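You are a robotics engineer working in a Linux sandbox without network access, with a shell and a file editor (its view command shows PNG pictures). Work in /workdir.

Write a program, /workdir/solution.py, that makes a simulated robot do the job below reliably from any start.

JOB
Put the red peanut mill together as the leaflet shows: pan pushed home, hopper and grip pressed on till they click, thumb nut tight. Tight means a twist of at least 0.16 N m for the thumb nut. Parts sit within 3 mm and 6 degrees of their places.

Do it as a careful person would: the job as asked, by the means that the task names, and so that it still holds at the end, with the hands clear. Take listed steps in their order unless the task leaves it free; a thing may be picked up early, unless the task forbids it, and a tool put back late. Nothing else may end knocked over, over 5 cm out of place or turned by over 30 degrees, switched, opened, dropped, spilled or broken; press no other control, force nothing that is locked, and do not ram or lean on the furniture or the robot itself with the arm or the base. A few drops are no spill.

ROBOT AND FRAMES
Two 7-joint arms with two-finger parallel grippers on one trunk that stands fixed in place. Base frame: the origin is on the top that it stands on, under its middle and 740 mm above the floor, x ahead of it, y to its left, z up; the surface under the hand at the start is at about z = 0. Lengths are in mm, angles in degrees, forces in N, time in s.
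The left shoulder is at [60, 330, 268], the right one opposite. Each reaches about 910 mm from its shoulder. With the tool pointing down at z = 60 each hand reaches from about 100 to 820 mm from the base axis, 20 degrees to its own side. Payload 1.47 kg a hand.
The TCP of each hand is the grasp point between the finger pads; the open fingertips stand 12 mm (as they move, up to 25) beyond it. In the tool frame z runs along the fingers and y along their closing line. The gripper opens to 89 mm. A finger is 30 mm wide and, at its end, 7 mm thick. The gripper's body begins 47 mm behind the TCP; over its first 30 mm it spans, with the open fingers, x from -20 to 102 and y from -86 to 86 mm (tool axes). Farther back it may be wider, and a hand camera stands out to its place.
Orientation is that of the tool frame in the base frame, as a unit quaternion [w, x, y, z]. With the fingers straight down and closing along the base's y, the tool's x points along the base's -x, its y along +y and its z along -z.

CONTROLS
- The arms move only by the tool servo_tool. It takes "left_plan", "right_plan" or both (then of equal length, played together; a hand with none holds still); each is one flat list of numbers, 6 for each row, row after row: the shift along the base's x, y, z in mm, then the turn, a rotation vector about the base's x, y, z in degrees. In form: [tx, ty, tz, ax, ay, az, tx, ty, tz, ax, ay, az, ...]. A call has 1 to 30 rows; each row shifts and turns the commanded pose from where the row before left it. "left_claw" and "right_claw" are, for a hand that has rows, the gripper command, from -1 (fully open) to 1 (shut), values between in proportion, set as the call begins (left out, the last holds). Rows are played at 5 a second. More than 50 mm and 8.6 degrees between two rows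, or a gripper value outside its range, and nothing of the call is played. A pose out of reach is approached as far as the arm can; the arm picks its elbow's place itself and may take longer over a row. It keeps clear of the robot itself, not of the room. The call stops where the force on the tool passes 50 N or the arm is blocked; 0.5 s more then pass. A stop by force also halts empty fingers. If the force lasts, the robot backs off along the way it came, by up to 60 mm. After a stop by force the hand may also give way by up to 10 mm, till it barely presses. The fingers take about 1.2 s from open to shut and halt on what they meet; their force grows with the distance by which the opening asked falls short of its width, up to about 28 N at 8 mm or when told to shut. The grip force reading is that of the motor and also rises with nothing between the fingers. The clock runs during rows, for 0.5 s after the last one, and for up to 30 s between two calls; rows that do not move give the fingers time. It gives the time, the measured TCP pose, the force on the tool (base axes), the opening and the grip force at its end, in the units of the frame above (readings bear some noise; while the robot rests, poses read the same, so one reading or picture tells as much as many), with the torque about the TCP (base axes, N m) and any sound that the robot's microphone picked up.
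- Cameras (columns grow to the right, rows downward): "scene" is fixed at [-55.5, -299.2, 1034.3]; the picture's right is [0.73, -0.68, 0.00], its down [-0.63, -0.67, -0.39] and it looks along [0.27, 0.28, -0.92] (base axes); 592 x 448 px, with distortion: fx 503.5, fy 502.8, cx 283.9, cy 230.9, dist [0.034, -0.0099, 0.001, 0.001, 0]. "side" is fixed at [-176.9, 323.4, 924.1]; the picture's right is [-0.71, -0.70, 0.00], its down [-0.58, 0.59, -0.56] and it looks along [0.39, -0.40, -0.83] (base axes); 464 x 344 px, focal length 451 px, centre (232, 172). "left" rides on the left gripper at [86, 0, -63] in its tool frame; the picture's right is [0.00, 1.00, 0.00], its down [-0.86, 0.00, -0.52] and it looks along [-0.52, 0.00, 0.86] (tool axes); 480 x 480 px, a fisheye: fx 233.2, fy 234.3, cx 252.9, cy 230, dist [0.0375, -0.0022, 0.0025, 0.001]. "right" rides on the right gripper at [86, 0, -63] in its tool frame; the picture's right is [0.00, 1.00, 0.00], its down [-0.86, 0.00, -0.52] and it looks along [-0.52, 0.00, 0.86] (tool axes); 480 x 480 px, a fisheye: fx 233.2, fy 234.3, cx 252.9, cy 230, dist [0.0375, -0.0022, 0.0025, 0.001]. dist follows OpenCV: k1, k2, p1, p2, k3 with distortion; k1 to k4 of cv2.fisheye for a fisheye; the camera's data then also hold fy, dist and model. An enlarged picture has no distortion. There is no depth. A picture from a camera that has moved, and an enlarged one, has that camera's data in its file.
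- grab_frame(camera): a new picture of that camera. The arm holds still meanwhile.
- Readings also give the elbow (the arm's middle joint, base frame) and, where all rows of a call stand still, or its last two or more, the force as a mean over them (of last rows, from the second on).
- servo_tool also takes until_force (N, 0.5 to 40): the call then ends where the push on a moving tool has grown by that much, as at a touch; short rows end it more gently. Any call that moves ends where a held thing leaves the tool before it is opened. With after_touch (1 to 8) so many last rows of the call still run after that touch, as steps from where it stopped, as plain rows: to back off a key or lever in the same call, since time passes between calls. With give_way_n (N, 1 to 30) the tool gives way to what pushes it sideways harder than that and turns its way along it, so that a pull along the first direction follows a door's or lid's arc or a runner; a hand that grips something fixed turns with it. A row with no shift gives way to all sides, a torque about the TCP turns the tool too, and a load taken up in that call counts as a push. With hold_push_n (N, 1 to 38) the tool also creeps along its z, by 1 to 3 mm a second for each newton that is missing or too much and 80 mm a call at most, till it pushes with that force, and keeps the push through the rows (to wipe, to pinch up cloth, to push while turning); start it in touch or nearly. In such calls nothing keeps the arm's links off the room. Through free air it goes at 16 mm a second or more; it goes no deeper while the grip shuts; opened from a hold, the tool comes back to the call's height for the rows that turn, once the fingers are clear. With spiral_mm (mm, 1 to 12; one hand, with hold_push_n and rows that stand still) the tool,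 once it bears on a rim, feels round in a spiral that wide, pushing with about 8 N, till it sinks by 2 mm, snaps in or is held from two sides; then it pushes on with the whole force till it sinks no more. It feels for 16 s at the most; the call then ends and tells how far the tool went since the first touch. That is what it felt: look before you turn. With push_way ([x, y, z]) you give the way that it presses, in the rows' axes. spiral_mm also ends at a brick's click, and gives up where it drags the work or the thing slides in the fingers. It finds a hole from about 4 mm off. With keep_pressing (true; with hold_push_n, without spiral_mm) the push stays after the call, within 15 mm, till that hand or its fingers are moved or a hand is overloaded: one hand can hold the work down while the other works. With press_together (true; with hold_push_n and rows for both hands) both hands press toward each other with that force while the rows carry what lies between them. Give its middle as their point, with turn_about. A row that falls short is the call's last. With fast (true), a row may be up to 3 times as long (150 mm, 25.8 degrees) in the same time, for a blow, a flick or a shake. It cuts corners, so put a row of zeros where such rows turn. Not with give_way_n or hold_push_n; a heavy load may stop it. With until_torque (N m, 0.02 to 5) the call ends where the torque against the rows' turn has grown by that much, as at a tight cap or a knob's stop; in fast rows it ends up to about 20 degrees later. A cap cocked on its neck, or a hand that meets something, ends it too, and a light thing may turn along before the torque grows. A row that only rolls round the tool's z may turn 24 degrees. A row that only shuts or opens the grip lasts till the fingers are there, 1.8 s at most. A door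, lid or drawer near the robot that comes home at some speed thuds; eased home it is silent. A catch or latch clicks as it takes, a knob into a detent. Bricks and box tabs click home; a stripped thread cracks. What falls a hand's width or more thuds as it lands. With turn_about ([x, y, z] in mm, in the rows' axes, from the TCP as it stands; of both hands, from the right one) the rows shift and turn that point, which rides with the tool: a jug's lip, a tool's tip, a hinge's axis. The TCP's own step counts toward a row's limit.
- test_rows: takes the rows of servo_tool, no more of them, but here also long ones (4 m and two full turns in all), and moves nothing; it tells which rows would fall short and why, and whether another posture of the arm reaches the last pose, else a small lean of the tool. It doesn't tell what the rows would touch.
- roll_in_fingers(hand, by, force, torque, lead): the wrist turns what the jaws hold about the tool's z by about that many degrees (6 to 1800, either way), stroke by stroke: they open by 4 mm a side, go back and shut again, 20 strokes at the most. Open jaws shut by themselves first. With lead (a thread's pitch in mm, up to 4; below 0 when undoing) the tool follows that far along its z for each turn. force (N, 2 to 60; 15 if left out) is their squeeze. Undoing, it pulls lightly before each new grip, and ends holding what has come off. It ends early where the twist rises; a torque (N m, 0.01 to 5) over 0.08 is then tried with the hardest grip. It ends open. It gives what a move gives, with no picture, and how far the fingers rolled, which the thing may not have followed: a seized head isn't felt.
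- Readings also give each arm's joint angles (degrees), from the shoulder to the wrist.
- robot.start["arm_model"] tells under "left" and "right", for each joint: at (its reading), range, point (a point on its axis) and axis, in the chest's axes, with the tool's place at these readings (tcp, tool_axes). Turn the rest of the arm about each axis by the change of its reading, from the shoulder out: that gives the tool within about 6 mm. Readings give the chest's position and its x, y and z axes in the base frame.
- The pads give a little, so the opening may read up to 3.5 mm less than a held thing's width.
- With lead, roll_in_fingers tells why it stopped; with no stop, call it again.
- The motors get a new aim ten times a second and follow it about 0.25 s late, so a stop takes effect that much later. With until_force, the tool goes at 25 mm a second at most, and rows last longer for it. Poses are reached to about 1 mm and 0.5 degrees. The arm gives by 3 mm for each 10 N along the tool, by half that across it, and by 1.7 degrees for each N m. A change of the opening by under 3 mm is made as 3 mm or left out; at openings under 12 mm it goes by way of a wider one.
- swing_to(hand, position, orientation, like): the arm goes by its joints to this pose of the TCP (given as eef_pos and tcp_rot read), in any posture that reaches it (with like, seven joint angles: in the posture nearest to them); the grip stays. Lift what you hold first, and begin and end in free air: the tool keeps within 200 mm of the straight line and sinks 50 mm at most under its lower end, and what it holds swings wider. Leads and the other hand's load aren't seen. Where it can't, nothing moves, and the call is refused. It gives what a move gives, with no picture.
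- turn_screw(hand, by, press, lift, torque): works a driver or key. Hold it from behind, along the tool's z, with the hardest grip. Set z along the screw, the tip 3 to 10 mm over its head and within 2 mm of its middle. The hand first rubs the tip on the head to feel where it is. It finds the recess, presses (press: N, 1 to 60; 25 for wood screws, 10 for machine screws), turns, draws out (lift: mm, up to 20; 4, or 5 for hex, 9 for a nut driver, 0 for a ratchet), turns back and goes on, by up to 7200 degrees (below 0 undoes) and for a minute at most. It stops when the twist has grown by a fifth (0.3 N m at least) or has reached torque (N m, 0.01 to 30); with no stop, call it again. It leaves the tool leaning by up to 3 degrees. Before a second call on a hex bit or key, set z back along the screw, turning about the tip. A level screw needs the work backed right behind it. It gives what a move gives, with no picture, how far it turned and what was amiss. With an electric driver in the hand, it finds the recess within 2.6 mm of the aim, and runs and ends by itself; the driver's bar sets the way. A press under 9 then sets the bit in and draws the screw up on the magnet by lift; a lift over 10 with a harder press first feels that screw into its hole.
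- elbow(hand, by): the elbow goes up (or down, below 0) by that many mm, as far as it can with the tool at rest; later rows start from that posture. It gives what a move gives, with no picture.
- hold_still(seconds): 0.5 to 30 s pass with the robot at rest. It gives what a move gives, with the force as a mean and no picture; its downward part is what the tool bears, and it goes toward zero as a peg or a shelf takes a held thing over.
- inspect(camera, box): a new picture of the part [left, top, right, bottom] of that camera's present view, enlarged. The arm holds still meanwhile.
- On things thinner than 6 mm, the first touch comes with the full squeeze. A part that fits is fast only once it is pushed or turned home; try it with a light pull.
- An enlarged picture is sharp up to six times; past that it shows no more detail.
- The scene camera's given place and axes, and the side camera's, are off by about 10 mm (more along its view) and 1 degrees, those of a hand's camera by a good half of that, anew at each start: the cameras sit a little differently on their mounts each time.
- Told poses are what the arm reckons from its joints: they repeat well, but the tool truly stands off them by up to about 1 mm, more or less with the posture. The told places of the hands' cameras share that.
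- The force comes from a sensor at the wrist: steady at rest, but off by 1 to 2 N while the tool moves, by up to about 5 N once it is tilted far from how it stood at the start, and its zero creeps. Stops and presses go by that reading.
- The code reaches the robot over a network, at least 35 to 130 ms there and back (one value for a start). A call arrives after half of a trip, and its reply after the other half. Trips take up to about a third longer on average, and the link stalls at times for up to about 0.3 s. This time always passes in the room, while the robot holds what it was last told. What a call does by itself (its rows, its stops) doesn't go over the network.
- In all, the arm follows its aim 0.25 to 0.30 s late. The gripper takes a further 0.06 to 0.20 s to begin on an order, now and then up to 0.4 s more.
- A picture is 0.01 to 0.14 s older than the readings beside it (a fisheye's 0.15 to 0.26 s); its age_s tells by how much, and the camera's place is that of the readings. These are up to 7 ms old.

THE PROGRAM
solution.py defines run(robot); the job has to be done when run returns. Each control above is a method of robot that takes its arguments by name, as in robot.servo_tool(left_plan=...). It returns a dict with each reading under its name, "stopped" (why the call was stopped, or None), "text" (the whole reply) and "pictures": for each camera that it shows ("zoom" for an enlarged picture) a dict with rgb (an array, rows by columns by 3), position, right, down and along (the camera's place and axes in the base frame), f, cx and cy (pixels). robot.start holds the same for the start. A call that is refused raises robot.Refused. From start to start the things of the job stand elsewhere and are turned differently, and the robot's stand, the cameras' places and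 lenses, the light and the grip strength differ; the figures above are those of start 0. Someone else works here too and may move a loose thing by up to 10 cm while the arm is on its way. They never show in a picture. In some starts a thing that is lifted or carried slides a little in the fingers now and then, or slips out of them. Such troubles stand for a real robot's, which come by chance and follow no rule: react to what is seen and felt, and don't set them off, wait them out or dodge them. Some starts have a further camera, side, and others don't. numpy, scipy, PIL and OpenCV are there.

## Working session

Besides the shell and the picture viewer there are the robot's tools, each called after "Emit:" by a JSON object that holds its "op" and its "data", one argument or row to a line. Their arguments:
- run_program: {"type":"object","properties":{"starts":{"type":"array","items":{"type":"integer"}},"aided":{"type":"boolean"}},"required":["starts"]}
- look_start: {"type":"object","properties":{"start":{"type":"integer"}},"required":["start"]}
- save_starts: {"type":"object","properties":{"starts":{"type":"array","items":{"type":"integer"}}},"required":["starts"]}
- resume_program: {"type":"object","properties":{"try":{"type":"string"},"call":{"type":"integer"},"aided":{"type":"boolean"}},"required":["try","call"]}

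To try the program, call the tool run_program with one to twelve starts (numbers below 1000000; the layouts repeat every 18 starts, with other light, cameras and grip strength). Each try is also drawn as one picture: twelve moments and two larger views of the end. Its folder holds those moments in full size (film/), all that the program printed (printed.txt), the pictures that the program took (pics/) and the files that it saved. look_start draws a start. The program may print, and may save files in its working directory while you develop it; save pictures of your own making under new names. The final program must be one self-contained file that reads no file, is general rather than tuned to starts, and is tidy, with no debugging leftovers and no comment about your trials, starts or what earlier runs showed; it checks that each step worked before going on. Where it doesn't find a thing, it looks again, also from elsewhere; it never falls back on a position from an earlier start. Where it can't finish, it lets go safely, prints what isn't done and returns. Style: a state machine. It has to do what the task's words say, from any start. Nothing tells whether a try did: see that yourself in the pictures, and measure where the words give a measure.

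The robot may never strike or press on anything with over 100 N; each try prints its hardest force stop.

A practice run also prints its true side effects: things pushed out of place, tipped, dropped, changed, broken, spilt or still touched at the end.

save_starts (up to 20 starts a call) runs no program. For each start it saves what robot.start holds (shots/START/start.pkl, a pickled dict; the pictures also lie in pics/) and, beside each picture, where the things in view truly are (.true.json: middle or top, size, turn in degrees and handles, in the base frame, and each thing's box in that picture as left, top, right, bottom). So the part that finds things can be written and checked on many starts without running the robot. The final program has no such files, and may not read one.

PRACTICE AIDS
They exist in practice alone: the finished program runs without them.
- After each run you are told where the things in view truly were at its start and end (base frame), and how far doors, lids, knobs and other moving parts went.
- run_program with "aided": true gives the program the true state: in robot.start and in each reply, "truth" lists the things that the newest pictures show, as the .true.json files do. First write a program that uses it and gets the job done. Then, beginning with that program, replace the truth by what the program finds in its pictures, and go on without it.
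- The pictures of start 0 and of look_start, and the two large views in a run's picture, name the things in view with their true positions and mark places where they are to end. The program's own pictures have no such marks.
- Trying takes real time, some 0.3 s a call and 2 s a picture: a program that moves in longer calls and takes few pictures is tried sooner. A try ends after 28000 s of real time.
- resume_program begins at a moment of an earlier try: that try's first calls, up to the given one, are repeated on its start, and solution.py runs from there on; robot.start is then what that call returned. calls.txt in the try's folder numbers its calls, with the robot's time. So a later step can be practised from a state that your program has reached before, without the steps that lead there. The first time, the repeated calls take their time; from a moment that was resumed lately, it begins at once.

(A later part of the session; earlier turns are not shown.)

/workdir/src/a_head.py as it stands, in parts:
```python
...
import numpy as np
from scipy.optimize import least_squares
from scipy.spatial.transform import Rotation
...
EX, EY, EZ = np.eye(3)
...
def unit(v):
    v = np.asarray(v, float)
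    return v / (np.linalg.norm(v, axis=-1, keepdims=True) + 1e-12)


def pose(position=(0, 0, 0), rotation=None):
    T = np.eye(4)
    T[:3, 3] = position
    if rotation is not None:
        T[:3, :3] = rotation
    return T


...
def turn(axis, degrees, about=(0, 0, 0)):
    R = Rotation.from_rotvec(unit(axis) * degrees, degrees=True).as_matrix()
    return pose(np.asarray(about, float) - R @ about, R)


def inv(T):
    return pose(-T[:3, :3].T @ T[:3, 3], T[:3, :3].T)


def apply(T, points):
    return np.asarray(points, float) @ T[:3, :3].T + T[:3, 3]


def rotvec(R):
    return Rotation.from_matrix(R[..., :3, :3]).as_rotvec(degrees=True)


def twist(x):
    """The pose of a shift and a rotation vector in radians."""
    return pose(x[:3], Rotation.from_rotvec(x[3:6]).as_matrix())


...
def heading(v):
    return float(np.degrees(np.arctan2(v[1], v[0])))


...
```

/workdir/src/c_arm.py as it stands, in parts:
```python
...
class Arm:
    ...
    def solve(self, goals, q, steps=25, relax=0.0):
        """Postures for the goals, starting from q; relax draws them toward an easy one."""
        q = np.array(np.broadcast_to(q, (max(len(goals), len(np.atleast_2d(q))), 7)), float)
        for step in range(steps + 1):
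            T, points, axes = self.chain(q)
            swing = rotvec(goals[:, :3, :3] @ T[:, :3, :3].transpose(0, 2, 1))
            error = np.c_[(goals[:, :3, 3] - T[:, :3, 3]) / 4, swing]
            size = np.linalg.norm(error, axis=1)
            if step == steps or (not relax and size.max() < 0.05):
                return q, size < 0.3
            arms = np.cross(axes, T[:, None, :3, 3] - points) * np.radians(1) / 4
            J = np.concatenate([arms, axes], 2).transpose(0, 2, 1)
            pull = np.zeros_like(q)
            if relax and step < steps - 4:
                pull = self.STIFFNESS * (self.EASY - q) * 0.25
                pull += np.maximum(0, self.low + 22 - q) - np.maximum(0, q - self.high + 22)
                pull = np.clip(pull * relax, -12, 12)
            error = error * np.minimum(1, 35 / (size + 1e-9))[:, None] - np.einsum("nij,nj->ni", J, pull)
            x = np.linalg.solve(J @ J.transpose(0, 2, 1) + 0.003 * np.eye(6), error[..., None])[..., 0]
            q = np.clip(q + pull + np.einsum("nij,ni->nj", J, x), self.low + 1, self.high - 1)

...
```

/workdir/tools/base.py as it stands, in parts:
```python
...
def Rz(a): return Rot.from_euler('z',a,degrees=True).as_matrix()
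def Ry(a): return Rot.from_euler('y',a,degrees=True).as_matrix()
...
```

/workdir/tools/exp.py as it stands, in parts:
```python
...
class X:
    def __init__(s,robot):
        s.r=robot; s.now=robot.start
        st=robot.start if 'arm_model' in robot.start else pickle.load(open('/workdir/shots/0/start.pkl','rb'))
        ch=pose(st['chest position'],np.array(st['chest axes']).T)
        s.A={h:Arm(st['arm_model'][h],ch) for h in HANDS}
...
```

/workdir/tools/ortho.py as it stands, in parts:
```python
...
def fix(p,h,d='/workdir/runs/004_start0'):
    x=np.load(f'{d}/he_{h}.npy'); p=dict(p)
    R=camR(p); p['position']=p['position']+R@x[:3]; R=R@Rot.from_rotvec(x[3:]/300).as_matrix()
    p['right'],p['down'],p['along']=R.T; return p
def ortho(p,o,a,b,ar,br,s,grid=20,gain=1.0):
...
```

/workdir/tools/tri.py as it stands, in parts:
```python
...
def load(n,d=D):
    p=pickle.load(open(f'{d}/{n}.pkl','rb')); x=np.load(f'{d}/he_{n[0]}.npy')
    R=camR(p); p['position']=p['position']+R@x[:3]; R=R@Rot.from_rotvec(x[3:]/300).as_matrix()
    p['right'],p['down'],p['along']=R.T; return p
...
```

View /workdir/view/a.png

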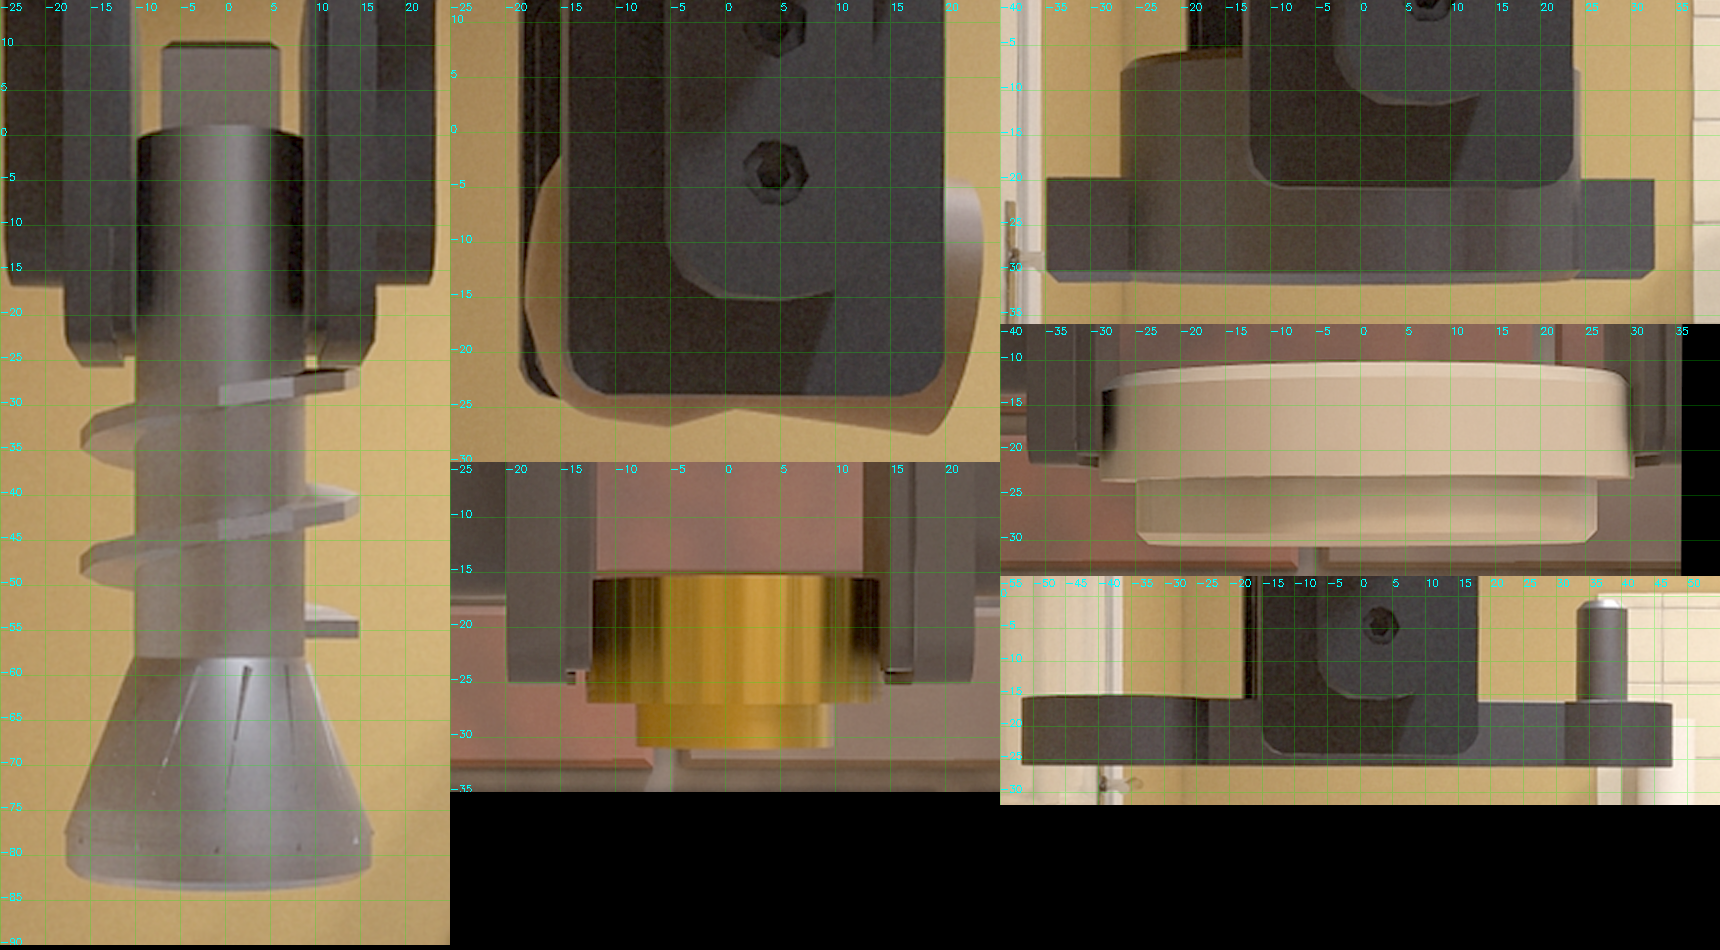

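```bash
cd /workdir
sed -i 's/^from scipy.optimize import least_squares/from scipy.ndimage import map_coordinates\nfrom scipy.optimize import least_squares/' src/a_head.py
cat > src/b1_shapes.py <<'E'

# ---------------------------------------------------------------- solid shapes

def arc(radius, start=0.0, end=360.0, centre=(0, 0), count=None):
    count = count or max(4, int(abs(end - start) / 10) + 1)
    a = np.radians(np.linspace(start, end, count, endpoint=abs(end - start) < 360))
    return np.c_[np.cos(a), np.sin(a)] * radius + centre


def rectangle(x0, x1, y0, y1):
    return np.array([(x0, y0), (x1, y0), (x1, y1), (x0, y1)], float)


def along_loop(loop, spacing):
    """Evenly spaced points of a closed polygon, and its direction there."""
    steps = np.roll(loop, -1, 0) - loop
    ends = np.cumsum(np.linalg.norm(steps, axis=1))
    count = max(4, int(ends[-1] / spacing))
    s = (np.arange(count) + 0.5) * ends[-1] / count
    i = np.searchsorted(ends, s)
    return loop[i] + steps[i] - unit(steps[i]) * (ends[i] - s)[:, None], unit(steps[i])


def corners(loop):
    steps = unit(np.roll(loop, -1, 0) - loop)
    return loop[np.sum(steps * np.roll(steps, 1, 0), 1) < 0.94]


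class Outline:
    """The signed distance to a flat figure: one polygon less the others."""

    def __init__(self, loops):
        self.loops = [np.asarray(loop, float) for loop in loops]
        self.low, self.high = self.loops[0].min(0) - 12, self.loops[0].max(0) + 12
        self.cell = max(0.2, (self.high - self.low).max() / 700)
        mask = np.zeros(np.ceil((self.high - self.low) / self.cell).astype(int)[::-1] + 1, np.uint8)
        for i, loop in enumerate(self.loops):
            cv2.fillPoly(mask, [np.round((loop - self.low) / self.cell * 16).astype(np.int32)], int(i == 0), shift=4)
        outside, inside = (cv2.distanceTransform(m, cv2.DIST_L2, 0) for m in (1 - mask, mask))
        self.field = (outside - inside + mask) * self.cell

    def distance(self, uv):
        near = np.clip(uv, self.low, self.high)
        value = map_coordinates(self.field, ((near - self.low) / self.cell).T[::-1], order=1, mode="nearest")
        beyond = np.maximum(np.abs(uv - (self.low + self.high) / 2) - (self.high - self.low) / 2 + 12, 0)
        return np.where(np.any(near != uv, 1), np.maximum(value, np.hypot(*beyond.T)), value)


class Prism:
    def __init__(self, loops, bottom, top, edges=True):
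        self.outline, self.bottom, self.top, self.edges = Outline(loops), bottom, top, edges
        self.box = np.r_[self.outline.low + 12, bottom], np.r_[self.outline.high - 12, top]

    def distance(self, p):
        a, b = self.outline.distance(p[:, :2]), np.maximum(self.bottom - p[:, 2], p[:, 2] - self.top)
        return np.where((a > 0) & (b > 0), np.hypot(a, b), np.maximum(a, b))

    def creases(self, spacing):
        """Rows of a point and the edge's direction."""
        heights = along_loop(np.array([(0, self.bottom), (0, self.top)], float), spacing)[0][:, 1]
        for loop in self.outline.loops:
            points, ways = along_loop(loop, spacing)
            yield from ([*p, z, *w, 0] for z in (self.bottom, self.top) for p, w in zip(points, ways))
            yield from ([*c, z, 0, 0, 1] for c in corners(loop) for z in heights[:len(heights) // 2])

    def contours(self, eye, spacing):
        return np.zeros((0, 6))


class Lathe:
    """A counter-clockwise profile of (radius, height), spun about an upright axis."""

    def __init__(self, profile, centre=(0, 0), edges=True):
        self.profile, self.centre, self.edges = np.array(profile, float), np.array(centre, float), edges
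        self.outline = Outline([np.where(self.profile == (0, np.nan), -3, self.profile)])
        radius, top = self.profile.max(0)
        self.box = np.r_[self.centre - radius, self.profile[:, 1].min()], np.r_[self.centre + radius, top]

    def distance(self, p):
        return self.outline.distance(np.c_[np.hypot(*(p[:, :2] - self.centre).T), p[:, 2]])

    def creases(self, spacing):
        for radius, z in corners(self.profile):
            if radius:
                ring = arc(1, count=max(12, int(2 * np.pi * radius / spacing)))
                yield from ([*(self.centre + radius * c), z, -c[1], c[0], 0] for c in ring)

    def contours(self, eye, spacing):
        """Where the surface turns away from the eye."""
        points, ways = along_loop(self.profile, spacing)
        keep = (points[:, 0] > 0) & (ways[:, 1] > 0.05)
        (r, z), (nz, nr) = points[keep].T, (ways[keep] * (-1, 1)).T
        side = eye[:2] - self.centre
        cos = (nr * r - nz * (eye[2] - z)) / (nr * np.hypot(*side) + 1e-9)
        r, z, nr, nz, cos = (np.tile(v[np.abs(cos) < 1], 2) for v in (r, z, nr, nz, cos))
        a = np.arctan2(side[1], side[0]) + np.arccos(cos) * np.repeat((1, -1), len(cos) // 2)
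        out = np.c_[np.cos(a), np.sin(a)]
        p = np.c_[self.centre + out * r[:, None], z]
        return np.c_[p, unit(np.cross(np.c_[out * nr[:, None], nz], p - eye))]


def block(x0, x1, y0, y1, z0, z1, edges=True):
    return Prism([rectangle(x0, x1, y0, y1)], z0, z1, edges)


class Body:
    """A union of shapes, with the edges that it shows to a camera."""

    def __init__(self, shapes, spacing=1.5):
        self.shapes, self.spacing = shapes, spacing
        self.low = np.min([s.box[0] for s in shapes], 0)
        self.high = np.max([s.box[1] for s in shapes], 0)
        self.centre, self.radius = (self.low + self.high) / 2, np.linalg.norm(self.high - self.low) / 2
        rows = np.array([row for s in shapes if s.edges for row in s.creases(spacing)], float).reshape(-1, 6)
        a = unit(np.cross(rows[:, 3:], (0.36, 0.48, 0.8)))
        ring = arc(max(0.9, spacing / 4), 3, 363, count=32)
        around = rows[:, None, :3] + ring[:, :1] * a[:, None] + ring[:, 1:] * np.cross(rows[:, 3:], a)[:, None]
        filled = (self.distance(around.reshape(-1, 3), 2) < 0.08).reshape(-1, 32).sum(1)
        self.creases = rows[(np.abs(filled - 17) > 2) & (filled < 29)]

    def distance(self, p, limit=60.0):
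        """The signed distance of points, cut off at the limit."""
        d = np.full(len(p), float(limit))
        close = np.flatnonzero(np.all((p > self.low - limit) & (p < self.high + limit), 1))
        for shape in self.shapes if len(close) else ():
            near = close[np.all((p[close] > shape.box[0] - limit) & (p[close] < shape.box[1] + limit), 1)]
            if len(near):
                d[near] = np.minimum(d[near], shape.distance(p[near]))
        return d

    def hides(self, points, eye, depth=0.35):
        """Whether the body lies between each point and the eye."""
        ways = unit(eye - points)
        middle = np.sum((self.centre - points) * ways, 1)
        half = np.sqrt(np.maximum(0, self.radius ** 2 + middle ** 2 - np.sum((self.centre - points) ** 2, 1)))
        first = np.maximum(middle - half, 0.6)
        last = np.minimum(middle + half, np.linalg.norm(eye - points, axis=1) - 12)
        hit = np.flatnonzero((half > 0) & (last > first))
        s = first[hit, None] + (last - first)[hit, None] * np.linspace(0, 1, 48) ** 1.5
        samples = points[hit, None] + s[..., None] * ways[hit, None]
        hidden = np.zeros(len(points), bool)
        hidden[hit] = (self.distance(samples.reshape(-1, 3), 1) < -depth).reshape(-1, 48).any(1)
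        return hidden

    def edges(self, eye, most=None):
        rows = np.vstack([self.creases] + [s.contours(eye, self.spacing) for s in self.shapes if s.edges])
        if most and len(rows) > most:
            rows = rows[np.linspace(0, len(rows) - 1, most).astype(int)]
        return rows[~self.hides(rows[:, :3], eye)]

E
cat > src/b3_vision.py <<'E'

# ---------------------------------------------------------------- pictures and pose fitting

class View:
    """A picture with its camera's pose, and what of the robot stands in front of the lens."""

    def __init__(self, picture, camera, screens=()):
        self.rgb, self.camera, self.screens = picture["rgb"], camera, list(screens)
        self.focal = np.array([picture["f"], picture.get("fy", picture["f"])])
        self.middle = np.array([picture["cx"], picture["cy"]])
        self.fisheye = picture["dist"] if picture.get("model") == "fisheye" else None
        self.cache = {}

    @property
    def eye(self):
        return self.camera[:3, 3]

    def project(self, points):
        p = (np.atleast_2d(points) - self.eye) @ self.camera[:3, :3]
        if self.fisheye is None:
            return p[:, :2] / np.maximum(p[:, 2:], 1) * self.focal + self.middle
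        r = np.hypot(p[:, 0], p[:, 1]) + 1e-9
        t = np.arctan2(r, p[:, 2])
        bent = t * np.polyval([*self.fisheye[::-1], 1], t * t)
        return p[:, :2] * (bent / r)[:, None] * self.focal + self.middle

    def covers(self, uv, border=3):
        inside = np.all((uv > border) & (uv < np.array(self.rgb.shape[1::-1]) - 1 - border), 1)
        if self.fisheye is not None:
            inside &= np.linalg.norm((uv - self.middle) / self.focal, axis=1) < 1.08
        return inside

    def scale(self, point):
        """Pixels for each mm at a point."""
        return self.focal[0] / np.linalg.norm(point - self.eye)

    def tones(self):
        return np.log(self.rgb.astype(np.float32) + 30)

    def slopes(self, blur):
        """The picture's gradients and their noise."""
        if blur not in self.cache:
            smooth = cv2.GaussianBlur(self.tones(), (0, 0), blur)
            gx, gy = (cv2.Sobel(smooth, cv2.CV_32F, *d, scale=blur / 8) for d in ((1, 0), (0, 1)))
            noise = np.median(np.sqrt(np.sum(gx[::3, ::3] ** 2 + gy[::3, ::3] ** 2, 2)))
            self.cache[blur] = gx, gy, float(np.clip(noise, 0.003, 0.012))
        return self.cache[blur]

    def profiles(self, uv, normals, offsets, blur):
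        """How clear an edge crosses each normal at each offset, from 0 to 1."""
        gx, gy, noise = self.slopes(blur)
        at = (uv[:, None] + offsets[:, None] * normals[:, None]).astype(np.float32)
        gx, gy = (cv2.remap(g, at, None, cv2.INTER_LINEAR) for g in (gx, gy))
        nx, ny = normals.T[:, :, None, None]
        across, along = np.sum((gx * nx + gy * ny) ** 2, 2), np.sum((gx * ny - gy * nx) ** 2, 2)
        strength = np.sqrt(np.maximum(0, across - 4 * along - noise ** 2))
        return np.sqrt(across), strength / (strength + 4 * noise)


def visible_edges(pieces, T, view, others=(), most=900):
    """Edge points and directions, in the base frame, of pieces (body, pose) that move with T."""
    placed = [(body, T @ at) for body, at in pieces]
    found = []
    for i, (body, at) in enumerate(placed):
        rows = body.edges(apply(inv(at), view.eye), most)
        points, ways = apply(at, rows[:, :3]), rows[:, 3:] @ at[:3, :3].T
        keep = view.covers(view.project(points)) & (np.abs(np.sum(unit(points - view.eye) * ways, 1)) < 0.97)
        for cover, where in placed[:i] + placed[i + 1:] + list(others) + view.screens:
            back = inv(where)
            keep[keep] = ~cover.hides(apply(back, points[keep]), apply(back, view.eye))
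        found.append(np.c_[points, ways][keep])
    return np.vstack(found)


class Trace:
    """The edges that one view shows near a model's edges, and how the model's edges move with its pose."""

    def __init__(self, view, rows, pivot, reach):
        points = rows[:, :3]
        self.scale = view.scale(points.mean(0))
        self.uv = view.project(points)
        flow = np.stack([view.project(points + 0.1 * e) - self.uv for e in np.eye(3)], 2) * 10
        normals = unit(np.einsum("nij,nj->ni", flow, rows[:, 3:]))[:, ::-1] * (1, -1)
        push = np.einsum("ni,nij->nj", normals, flow)
        self.jacobian = np.c_[push, np.cross(points - pivot, push)]
        span = max(4.0, reach * self.scale)
        self.step = 2.0 if span > 45 else 1.0
        self.offsets = np.arange(-np.ceil(span / self.step), np.ceil(span / self.step) + 1) * self.step
        height, clear = view.profiles(self.uv, normals, self.offsets, 1.8 if span > 45 else 1.1)
        before, here, after = height[:, :-2], height[:, 1:-1], height[:, 2:]
        peak = (here > before) & (here >= after)
        self.peaks = np.pad(clear[:, 1:-1] * peak, ((0, 0), (1, 1)))
        exact = self.offsets[1:-1] + self.step * (after - before) / (2 * np.maximum(2 * here - before - after, 1e-9))
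        best = np.argsort(-self.peaks[:, 1:-1], 1)[:, :7]
        self.places = np.take_along_axis(exact * peak, best, 1)
        self.weights = np.take_along_axis(self.peaks[:, 1:-1], best, 1)

    def merits(self, moves, width):
        """For many small moves of the model, how near its edges come to those of the picture."""
        near = np.exp(-0.5 * ((self.offsets[:, None, None] - self.places) / max(width * self.scale, 1)) ** 2)
        table = (near * self.weights).max(2)
        table[[0, -1]] = 0
        index = np.clip(np.rint((moves @ self.jacobian.T - self.offsets[0]) / self.step), 0, len(table) - 1)
        return table[index.astype(int), np.arange(table.shape[1])].mean(1)

    def pull(self, move, width):
        """The weight and the miss in pixels of each edge point."""
        miss = self.places - (self.jacobian @ move)[:, None]
        width = max(width * self.scale, 0.7)
        near = self.weights * np.exp(-0.5 * (miss / width) ** 2)
        total = near.sum(1) + 1e-9
        return total / (total + 0.15) / (width ** 2 + 1), np.sum(near * miss, 1) / total

    def support(self, move):
        miss = self.places - (self.jacobian @ move)[:, None]
        return (self.weights * np.exp(-0.5 * (miss / max(0.4 * self.scale, 0.9)) ** 2)).max(1).mean()


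class Fit:
    """The pose at which a model's edges match those of some views."""

    def __init__(self, pieces, guess, views, spread, others=(), pivot=None, search=True, play=0.5):
        """spread: how far the guess may be off, in mm along and degrees about the base axes."""
        self.pose, self.score, self.scores, self.information = guess, 0.0, [0.0], np.zeros((6, 6))
        centre = pieces[0][0].centre if pivot is None else pivot
        sigma = np.r_[spread[:3], np.radians(spread[3:])] + 1e-4
        wide = min(30.0, 2 * (sigma[:3].max() + 0.6 * pieces[0][0].radius * sigma[3:].max()))
        stages = [(max(wide, 4.0), 250), (max(wide / 3, 3.0), 400)] if search else []
        for stage, (reach, most) in enumerate(stages + [(2.5, 700), (1.5, 900)]):
            self.pivot = apply(self.pose, centre)
            seen = [(view, visible_edges(pieces, self.pose, view, others, most)) for view in views]
            traces = [Trace(view, rows, self.pivot, reach) for view, rows in seen if len(rows) > 12]
            if not traces:
                return
            off = np.r_[self.pivot - apply(guess, centre), np.radians(rotvec(self.pose @ inv(guess)))]
            if stage < len(stages):
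                move = self.explore(traces, off, sigma, sigma / (1 + 1.5 * stage), reach)
                moves = self.settle(traces, move, off, sigma, play, (reach / 12, reach / 20))
            else:
                moves = self.settle(traces, np.zeros(6), off, sigma, play, (reach / 3.5, reach / 5, reach / 8))
            self.pose = pose(self.pivot) @ twist(moves[0]) @ pose(-self.pivot) @ self.pose
        self.scores = [trace.support(move) for trace, move in zip(traces, moves[1:])]
        self.score = float(np.mean(self.scores))

    @staticmethod
    def explore(traces, off, sigma, scatter, reach):
        """A random search that narrows down on the best moves."""
        random = np.random.default_rng(0)
        best = np.zeros((1, 6))
        for count, narrow, width in ((1500, 1.0, 1 / 7), (700, 0.35, 1 / 11), (500, 0.15, 1 / 18)):
            moves = np.vstack([best, best[np.arange(count) % len(best)] +
                               random.normal(size=(count, 6)) * scatter * narrow])
            merit = np.mean([trace.merits(moves, reach * width) for trace in traces], 0)
            best = moves[np.argsort(0.002 * np.sum(((moves + off) / sigma) ** 2, 1) - merit)[:20]]
        return best[0]

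    def settle(self, traces, move, off, sigma, play, widths):
        """Weighted least squares; each camera may stand off its told place by about the play."""
        size = 6 + 3 * len(traces)
        x = np.r_[move, np.zeros(size - 6)]
        prior = np.r_[sigma, np.full(size - 6, play if len(traces) > 1 else 1e-3)] ** -2.0
        maps = [np.c_[np.eye(6), np.eye(6, 3) @ np.eye(3, size - 6, 3 * i)] for i in range(len(traces))]
        for width in np.repeat(widths, 4):
            H, g = np.zeros((size, size)), np.zeros(size)
            for trace, M in zip(traces, maps):
                weight, miss = trace.pull(M @ x, width)
                J = trace.jacobian @ M
                H, g = H + 0.4 * J.T @ (J * weight[:, None]), g + 0.4 * J.T @ (weight * miss)
            x = x + np.linalg.solve(H + np.diag(prior), g - prior * (x + np.r_[off, np.zeros(size - 6)]))
        self.information = H[:6, :6]
        return [x[:6]] + [M @ x for M in maps]

E
cat > src/b2_models.py <<'E'

# ---------------------------------------------------------------- the mill and its parts
# Each part's origin is on its underside, on its axis. The mill's front is its -y.

def mill_body(a=12.0, yb=55.0, zp=10.0, hx=39.0, hf=-39.5, hb=42.0, zc=54.0, zt=62.0, ix=26.6, cx=31.0, cy=-32.0,
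              ri=26.0, ro=32.0, zs=72.0, n=5.5, hr=4.0, hd=14.5, rr=3.0, zr=164.5):
    plate = np.vstack([arc(a, s, s + 90, c) for s, c in
                       ((0, (62 - a, yb - a)), (90, (a - 62, yb - a)), (180, (a - 62, yb - 150 + a)), (270, (62 - a, yb - 150 + a)))])
    wall = np.array([(ix, 36), (ix, cy), (cx, hf), (hx, hf), (hx, hb)])
    holes = [arc(hr, centre=c, count=20) for c in arc(hd, count=4)]
    ao, ai = np.degrees(np.arcsin(n / ro)), np.degrees(np.arcsin(n / ri))
    socket = np.vstack([arc(ro, ao, 180 - ao, count=20), arc(ri, 180 - ai, ai, count=20)])
    return Body([Prism([plate], 0, zp), Prism([np.vstack([wall, wall[::-1] * (-1, 1)])], zp - 2, zc + 2),
                 Prism([rectangle(-hx, hx, hf, hb)] + holes, zc, zt),
                 Prism([socket], zt, zs), Prism([-socket], zt, zs),
                 Lathe([(0, zt), (rr, zt), (rr, zr - 1), (rr - 1, zr), (0, zr)])], 2.5)


def pan_body(hw=26.0, l=75.0, h=36.0, w=3.0, wf=3.0, wb=4.0, c=3.0, gw=7.0, g0=5.0, g1=31.0, gl=30.0, fl=3.0):
    outer = np.array([(-hw, 0), (hw, 0), (hw, l - c), (hw - c, l), (c - hw, l), (-hw, l - c)])
    return Body([Prism([outer, rectangle(w - hw, hw - w, wf, l - wb)], 0, h), Prism([outer], 0, fl),
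                 block(-gw, gw, -gl, 0, g0, g1)], 2.0)


def burr_body(r=25.5, c=1.2, ri=21.0, rb=18.0, h=24.0, lx=33.6, ly=5.0, lz=11.0):
    return Body([Lathe([(rb, 0), (r - 1, 0), (r, 1), (r, h - c), (r - c, h), (ri, h)]),
                 block(24, lx, -ly, ly, 0, lz), block(-lx, -24, -ly, ly, 0, lz)])


def auger_body(rb=17.2, z1=4.0, z2=24.0, rs=9.4, z3=82.0, s=6.5, h=91.0, ri=3.5, c=0.8):
    bore = arc(ri, count=20)
    return Body([Lathe([(ri, 0), (rb - 1, 0), (rb, 1), (rb, z1), (rs, z2), (rs, z3), (ri, z3)]),
                 Prism([rectangle(-s, s, -s, s), bore], z3, h - c),
                 Prism([rectangle(c - s, s - c, c - s, s - c), bore], h - 2, h)])


def hopper_body(r=29.4, ri=25.8, h=56.0):
    return Body([Lathe([(ri, 0), (r, 0), (r, h), (ri, h)])], 2.0)


def cover_body(r=29.3, rb=25.3, z=7.0, h=18.0, c=1.5, ri=10.0):
    return Body([Lathe([(ri, 0), (rb - 1, 0), (rb, 1), (rb, z), (r, z), (r, h - c), (r - c, h), (ri, h)])])


def crank_body(r=14.5, r2=11.0, l=74.5, w=7.0, t=10.0, s=6.8, rp=3.6, h=26.0, c=1.0):
    a, b = np.degrees(np.arcsin(w / r)), np.degrees(np.arcsin(w / r2))
    outline = np.vstack([arc(r, a, 360 - a, count=30), arc(r2, b - 180, 180 - b, (l, 0), count=28)])
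    return Body([Prism([outline, rectangle(-s, s, -s, s)], 0, t),
                 Lathe([(0, t), (rp, t), (rp, h - c), (rp - c, h), (0, h)], (l, 0))])


def nut_body(r=13.2, rb=9.0, z=4.0, h=15.0, ri=3.2):
    return Body([Lathe([(ri, 0), (rb, 0), (rb, z), (r, z), (r, h), (ri, h)])], 1.0)


def grip_body(r=11.5, z=18.0, r1=13.2, r2=14.2, r3=14.4, r4=13.7, r5=12.0, z6=36.0, z7=37.5, h=38.0, ri=3.9):
    return Body([Lathe([(0, 17), (ri, 17), (ri, 0), (r, 0), (r, z), (r1, 21), (r2, 24.5), (r3, 28), (r4, 31), (r5, 33.5),
                        (8.5, z6), (4.5, z7), (0, h)])], 1.0)

E
cat > tools/dev.py <<'E'
import glob,pickle,time,sys,json,inspect,os
SRC=sorted(glob.glob('/workdir/src/*.py'))
for _f in SRC: exec(compile(open(_f).read(),_f,'exec'))
np.set_printoptions(precision=2,suppress=True,linewidth=170)
def told(p):
    u,_,v=np.linalg.svd(np.c_[p['right'],p['down'],p['along']]); return pose(p['position'],u@v)
def old_view(f,he=None):
    p=pickle.load(open(f,'rb')); C=told(p)
    x=np.load(f"/workdir/runs/004_start0/he_{p['cam'][0]}.npy") if he is None else he
    v=View(p,C@twist(np.r_[x[:3],x[3:]/300])); v.p=p; return v
def draw(view,pieces,T,others=(),size=480,off=None,im=None,col=(0,255,0),gain=1.3):
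    s=size/view.rgb.shape[1]
    if im is None: im=cv2.resize((255*(view.rgb[:,:,::-1]/255.)**(1/gain)).astype(np.uint8),None,fx=s,fy=s,interpolation=cv2.INTER_CUBIC)
    rows=visible_edges(pieces,T,view,others)
    if len(rows):
      for u,v in (view.project(rows[:,:3])+.5)*s-.5: cv2.circle(im,(int(u*16),int(v*16)),12,col,-1,cv2.LINE_AA,4)
    return im
def tile(ims,cols,out='/workdir/view/a.png'):
    H=max(i.shape[0] for i in ims);W=max(i.shape[1] for i in ims)
    ims=[np.pad(i,((0,H-i.shape[0]),(0,W-i.shape[1]),(0,0))) for i in ims]
    while len(ims)%cols: ims.append(np.zeros_like(ims[0]))
    cv2.imwrite(out,np.vstack([np.hstack(ims[i:i+cols]) for i in range(0,len(ims),cols)]))
def label(im,t,y=14): cv2.putText(im,t,(3,y),0,0.45,(0,0,0),3);cv2.putText(im,t,(3,y),0,0.45,(0,255,255),1); return im
E
cat > tools/t3.py <<'E'
exec(open('/workdir/tools/dev.py').read())
D='runs/004_start0/';I=np.eye(4)
def at(c,yaw,body): T=turn(EZ,yaw);T[:3,3]=np.array(c)-T[:3,:3]@body.centre;return T
J={'mill':(mill_body,(244,-20,90),-91,'r_mill[0-9]'),'crank':(crank_body,(363,-169,29),-107,'r_crank?'),'auger':(auger_body,(250,-306,54),122,'r_auger?'),
'burr':(burr_body,(91,-144,12),-47,'r_burr?'),'hopper':(hopper_body,(229,263,36),0,'l_hopper?'),'cover':(cover_body,(378,222,17),0,'l_cover?'),'nut':(nut_body,(380,114,16),0,'l_nut?'),
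'pan':(pan_body,(140,167,23),-60,'l_pan?'),'grip':(grip_body,(356,-417,14),-30,'r_grip?')}
ims=[];out={}
for n,(f,c,yaw,pat) in J.items():
    t=time.time();b=f();t1=time.time()-t;V=[old_view(x) for x in sorted(glob.glob(D+pat+'.pkl'))];T=at(c,yaw,b)
    if n=='grip': T=pose(c)@turn(EZ,150)@turn(EY,83)@pose(-b.centre)
    t=time.time();F=Fit([(b,I)],T,V,(3,3,3,6,6,6),play=0.8)
    print(n,len(b.creases),'%.2f %.2f'%(t1,time.time()-t),apply(F.pose,b.centre),rotvec(F.pose),np.round(F.scores,2))
    out[n]=F.pose
    F1=Fit([(b,I)],F.pose,V[1:2],(1,1,1,.3,.3,.3))
    ims.append(draw(V[1],[(b,I)],F1.pose,size=560))
pickle.dump(out,open('view/poses.pkl','wb'))
tile(ims,3)
E
python3 tools/t3.py
```

```text
mill 1179 0.06 0.64 [244.31 -19.31  89.53] [ -0.07  -0.21 -91.41] [0.53 0.47 0.51 0.51 0.5  0.52 0.52 0.46 0.41 0.53]
crank 476 0.01 0.15 [ 363.53 -168.92   28.69] [  -0.51    0.96 -106.5 ] [0.72 0.62 0.68 0.69]
auger 383 0.01 0.17 [ 250.27 -305.96   53.63] [ -0.24   0.12 121.81] [0.61 0.41 0.51 0.51]
burr 651 0.01 0.17 [  90.39 -144.26   11.57] [ -0.08  -0.01 -47.38] [0.77 0.76 0.75 0.75]
hopper 346 0.00 0.11 [229.85 263.18  36.05] [-0.07 -0.16  0.  ] [0.82 0.7  0.71]
cover 723 0.01 0.11 [378.62 222.61  18.14] [-0.28 -0.09  0.  ] [0.8  0.75 0.76]
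nut 316 0.00 0.09 [380.38 115.18  19.13] [-0.2  -0.33  0.  ] [0.84 0.5  0.8 ]
pan 813 0.02 0.17 [140.3  164.95  21.32] [  4.76  -9.36 -58.99] [0.61 0.64 0.67 0.7 ]
grip 192 0.00 0.12 [ 354.31 -417.89   18.83] [-100.29   23.69  120.95] [0.31 0.41 0.64 0.65]
```

View /workdir/view/a.png

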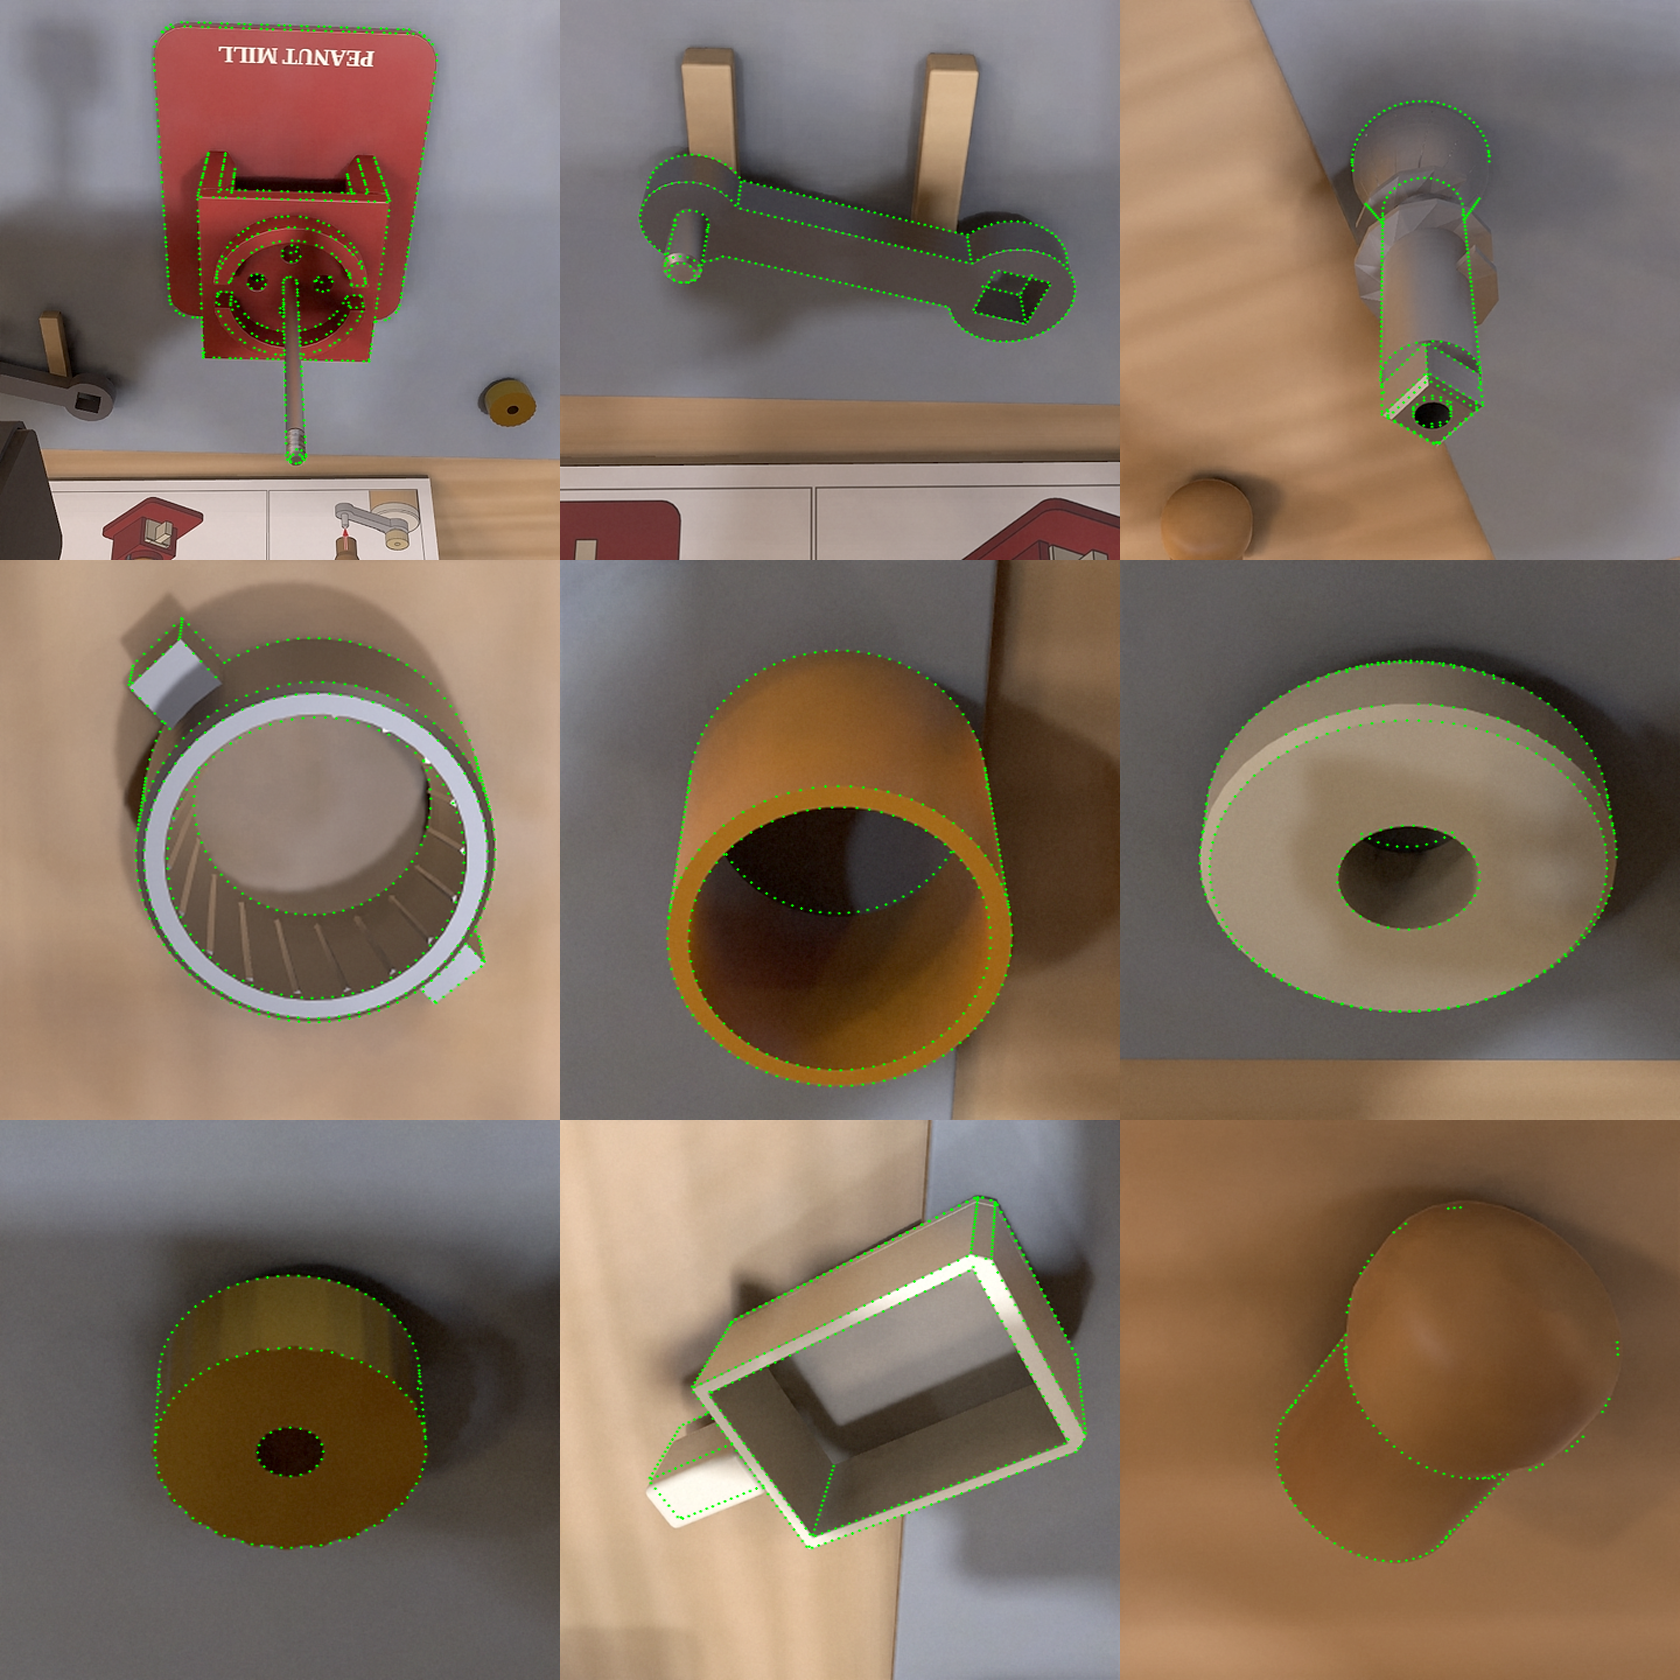

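```bash
cd /workdir; python3 - <<'E'
s=open('src/b1_shapes.py').read()
s=s.replace('''        p = np.c_[self.centre + out * r[:, None], z]
        return np.c_[p, unit(np.cross(np.c_[out * nr[:, None], nz], p - eye))]
''','''        p = np.c_[self.centre + out * r[:, None], z]
        rows = [np.c_[p, unit(np.cross(np.c_[out * nr[:, None], nz], p - eye))]]
        steps = unit(np.roll(self.profile, -1, 0) - self.profile)
        for (r, z), below, above in zip(self.profile, np.roll(steps, 1, 0), steps):
            if r and 0.94 <= below @ above:
                out = arc(1, count=int(2 * np.pi * r / spacing))
                p = np.c_[self.centre + out * r, np.full(len(out), z)]
                facing = [np.sum(np.c_[out * w[1], np.full(len(out), -w[0])] * (eye - p), 1) for w in (below, above)]
                rows.append(np.c_[p, -out[:, 1], out[:, 0], 0 * p[:, 2]][facing[0] * facing[1] < 0])
        return np.vstack(rows)
''')
s=s.replace("def corners(loop):\n    steps = unit(np.roll(loop, -1, 0) - loop)\n    return loop[np.sum(steps * np.roll(steps, 1, 0), 1) < 0.94]","def corners(loop):\n    steps = unit(np.roll(loop, -1, 0) - loop)\n    return loop[np.sum(steps * np.roll(steps, 1, 0), 1) < SMOOTH]")
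s=s.replace("0.94 <= below","SMOOTH <= below").replace("def arc(radius","SMOOTH = np.cos(np.radians(21))\n\n\ndef arc(radius")
open('src/b1_shapes.py','w').write(s)
s=open('src/b2_models.py').read()
s=s.replace("wall[::-1] * (-1, 1)])], zp - 2, zc + 2)","wall[::-1] * (-1, 1)])], zp, zc)")
s=s.replace("wf, l - wb)], 0, h)","wf, l - wb)], fl, h)")
s=s.replace("h - 2, h)])","h - 2, h),\n                 Lathe([(4, 28), (15.3, 28), (15.3, 55), (4, 55)], edges=False)])")
s=s.replace("gw=7.0, g0=5.0, g1=31.0","gw=7.0, g0=8.0, g1=34.0")
open('src/b2_models.py','w').write(s)
E
cat >> src/b3_vision.py <<'E'

def solve_mount(sightings, mount, mill):
    """A camera's true pose on its hand and the mill's pose, from the mill's fits in views from several sides.

    A sighting is the tool's pose and the fit that was made with the camera on the given mount.
    """
    def unpack(x):
        return mount @ twist(x[:6]), pose(x[6:9]) @ mill @ turn(EZ, np.degrees(x[9]))

    def misses(x):
        truly, place = unpack(x)
        found = [x[:3] / 6, x[3:6] / 0.012, [(place[2, 3] - BOARD_TOP) / 0.4]]
        for tool, fit in sightings:
            drift = tool @ mount @ inv(truly) @ inv(tool) @ place @ inv(fit.pose)
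            miss = np.r_[apply(drift, fit.pivot) - fit.pivot, np.radians(rotvec(drift))]
            doubt = np.linalg.inv(fit.information + 1e-6 * np.eye(6)) * 9 + np.diag([0.5] * 3 + [0.002] * 3) ** 2
            found.append(np.linalg.solve(np.linalg.cholesky(doubt), miss))
        return np.concatenate(found)

    result = least_squares(misses, np.zeros(10), loss="soft_l1", x_scale=[1, 1, 1, .005, .005, .005, 1, 1, 1, .005])
    return *unpack(result.x), float(np.sqrt(np.mean(result.fun ** 2)))

E
sed -i 's/^# Each part.s origin.*/&\n\nBOARD_TOP = 8.0\n/' src/b2_models.py
cat > tools/t4.py <<'E'
exec(open('/workdir/tools/dev.py').read())
D='runs/004_start0/';I=np.eye(4)
P=pickle.load(open('view/poses.pkl','rb'))
def calib(b):
  for h in 'rl':
    V=[old_view(x) for x in sorted(glob.glob(D+h+'_mill?.pkl'))]
    S=[(pose(*v.p['tool']),Fit([(b,I)],P['mill'],[v],(3,3,3,1,1,1))) for v in V]
    m=inv(S[0][0])@V[0].camera
    S=[(v.camera@inv(m),f) for v,(t,f) in zip(V,S)]
    M=pose(P['mill'][:3,3])@turn(EZ,heading(P['mill'][:,0]))
    m2,M2,e=solve_mount(S,m,M)
    d=inv(told(V[0].p))@S[0][0]@m2; x=np.r_[d[:3,3],np.radians(rotvec(d))*300]
    print(h,x[:3],rotvec(d),M2[:3,3],heading(M2[:,0]),e,np.round([f.score for t,f in S],2)); np.save(D+f'he_{h}.npy',x)
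def tune(n,f,pat,fixed=()):
    V=[old_view(x) for x in sorted(glob.glob(D+pat+'.pkl'))]
    par={k:v.default for k,v in inspect.signature(f).parameters.items()}
    b=f(**par);F=Fit([(b,I)],P[n],V,(2,2,2,3,3,3),play=0.7); P[n]=F.pose
    for step in (1.0,.4,.2,.1):
        b=f(**par);Ts=[Fit([(b,I)],F.pose,[v],(.6,.6,.6,.3,.3,.3)).pose for v in V]
        def sc(par):
            b=f(**par);t=[]
            for v,T in zip(V,Ts):
                tr=Trace(v,visible_edges([(b,I)],T,v),T[:3,3],2.0); t.append((tr.weights*np.exp(-.5*(tr.places/max(.8,step*.6*tr.scale))**2)).max(1).mean())
            return np.mean(t)
        best=sc(par)
        for k in par:
            if k in fixed: continue
            for sg in(1,-1):
                for _ in range(4):
                    q=dict(par);q[k]=round(q[k]+sg*step,2);s=sc(q)
                    if s>best+0.0005: best,par=s,q
                    else: break
    b=f(**par);F=Fit([(b,I)],P[n],V,(2,2,2,3,3,3),play=0.7)
    print(n,round(best,3),F.pose[:3,3],', '.join(f'{k}={v}' for k,v in par.items())); return b
calib(mill_body())
b=tune('mill',mill_body,'r_mill[0134789]');calib(b)
for n,f,pat,fx in [('crank',crank_body,'r_crank[0-2]',()),('auger',auger_body,'r_auger[0-2]',()),('burr',burr_body,'r_burr[0-2]',('h',)),('hopper',hopper_body,'l_hopper?',()),('cover',cover_body,'l_cover?',('h','rb')),('nut',nut_body,'l_nut?',('h','rb')),('pan',pan_body,'l_pan[0-2]',()),('grip',grip_body,'r_grip[0-2]',('ri',))]: tune(n,f,pat,fx)
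E
time python3 tools/t4.py
```

```text
r [-7.69  0.78 -2.09] [-0.46  0.57 -0.08] [264.39 -20.91   7.95] -91.33949685004849 0.41749536379175184 [0.56 0.49 0.51 0.52 0.52 0.53 0.51 0.44 0.41 0.54]
l [ -0.69  -0.71 -12.24] [-0.47  0.01  0.6 ] [264.3  -20.34   8.09] -91.3489151350312 0.3533593576491098 [0.47 0.47 0.45 0.53 0.49 0.52 0.52 0.48 0.39]
mill 0.608 [264.45 -20.74   7.74] a=14.0, yb=55.0, zp=10.0, hx=38.9, hf=-39.7, hb=42.9, zc=54.2, zt=62.0, ix=27.6, cx=30.0, cy=-32.0, ri=26.2, ro=32.9, zs=74.0, n=5.9, hr=4.4, hd=14.5, rr=3.0, zr=164.5
r [-7.76  0.75 -2.37] [-0.48  0.57 -0.12] [264.4  -20.92   7.91] -91.26518783016348 0.3232866715968379 [0.64 0.62 0.64 0.63 0.67 0.68 0.68 0.62 0.56 0.66]
l [ -0.75  -0.65 -12.4 ] [-0.45  0.04  0.6 ] [264.34 -20.31   7.95] -91.38447508500185 0.26952231626301365 [0.56 0.57 0.55 0.62 0.65 0.64 0.64 0.62 0.56]
crank 0.625 [ 373.24 -136.07   17.28] r=14.3, r2=10.9, l=74.6, w=7.0, t=9.9, s=6.8, rp=4.0, h=25.8, c=1.2
auger 0.649 [ 250.25 -306.65    8.24] rb=17.2, z1=3.8, z2=24.0, rs=9.4, z3=82.1, s=6.5, h=92.0, ri=3.3, c=1.2
burr 0.782 [  91.41 -144.6     0.22] r=25.5, c=1.2, ri=21.4, rb=18.0, h=24.0, lx=33.6, ly=5.0, lz=11.2
hopper 0.669 [228.85 262.68   9.13] r=29.4, ri=25.8, h=56.0
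cover 0.709 [377.83 222.71  10.12] r=29.3, rb=25.3, z=7.0, h=18.0, c=1.5, ri=9.9
nut 0.467 [380.   115.12  11.69] r=13.2, rb=9.0, z=3.8, h=15.0, ri=3.3
pan 0.641 [124.21 154.5    1.33] hw=26.0, l=75.0, h=36.0, w=2.8, wf=3.0, wb=4.2, c=3.0, gw=6.8, g0=8.8, g1=34.8, gl=30.0, fl=4.3
grip 0.512 [ 371.31 -426.74   15.19] r=11.8, z=18.1, r1=13.2, r2=14.2, r3=14.2, r4=13.3, r5=12.1, z6=36.0, z7=37.5, h=37.2, ri=3.9
real	0m48.415s
user	1m2.588s
sys	0m0.810s
```

```bash
cd /workdir; cat > tools/t2.py <<'E'
import sys;sys.path.insert(0,'tools')
from ortho import *
ims=[]
for k in (0,3):
    p=fix(pickle.load(open(f'runs/004_start0/r_grip{k}.pkl','rb')),'r')
    ax=Rz(152)@Ry(82.5)@np.array([0,0,1.]);o=np.array([356,-417.5,13.7])-19*ax;v=p['position']-o-19*ax;a=np.cross(ax,v);a/=np.linalg.norm(a)
    ims.append(ortho(p,o,a,ax,(-20,20),(-5,44),15,5,1.3))
p=fix(pickle.load(open(f'runs/004_start0/l_pan1.pkl','rb')),'l');ims.append(cv2.resize(p['rgb'][::-1,::-1,::-1],(735,735),interpolation=cv2.INTER_CUBIC))
cv2.imwrite('view/a.png',np.hstack([i[:735] for i in ims]))
E
python3 tools/t2.py
```

```text
(no output)
```

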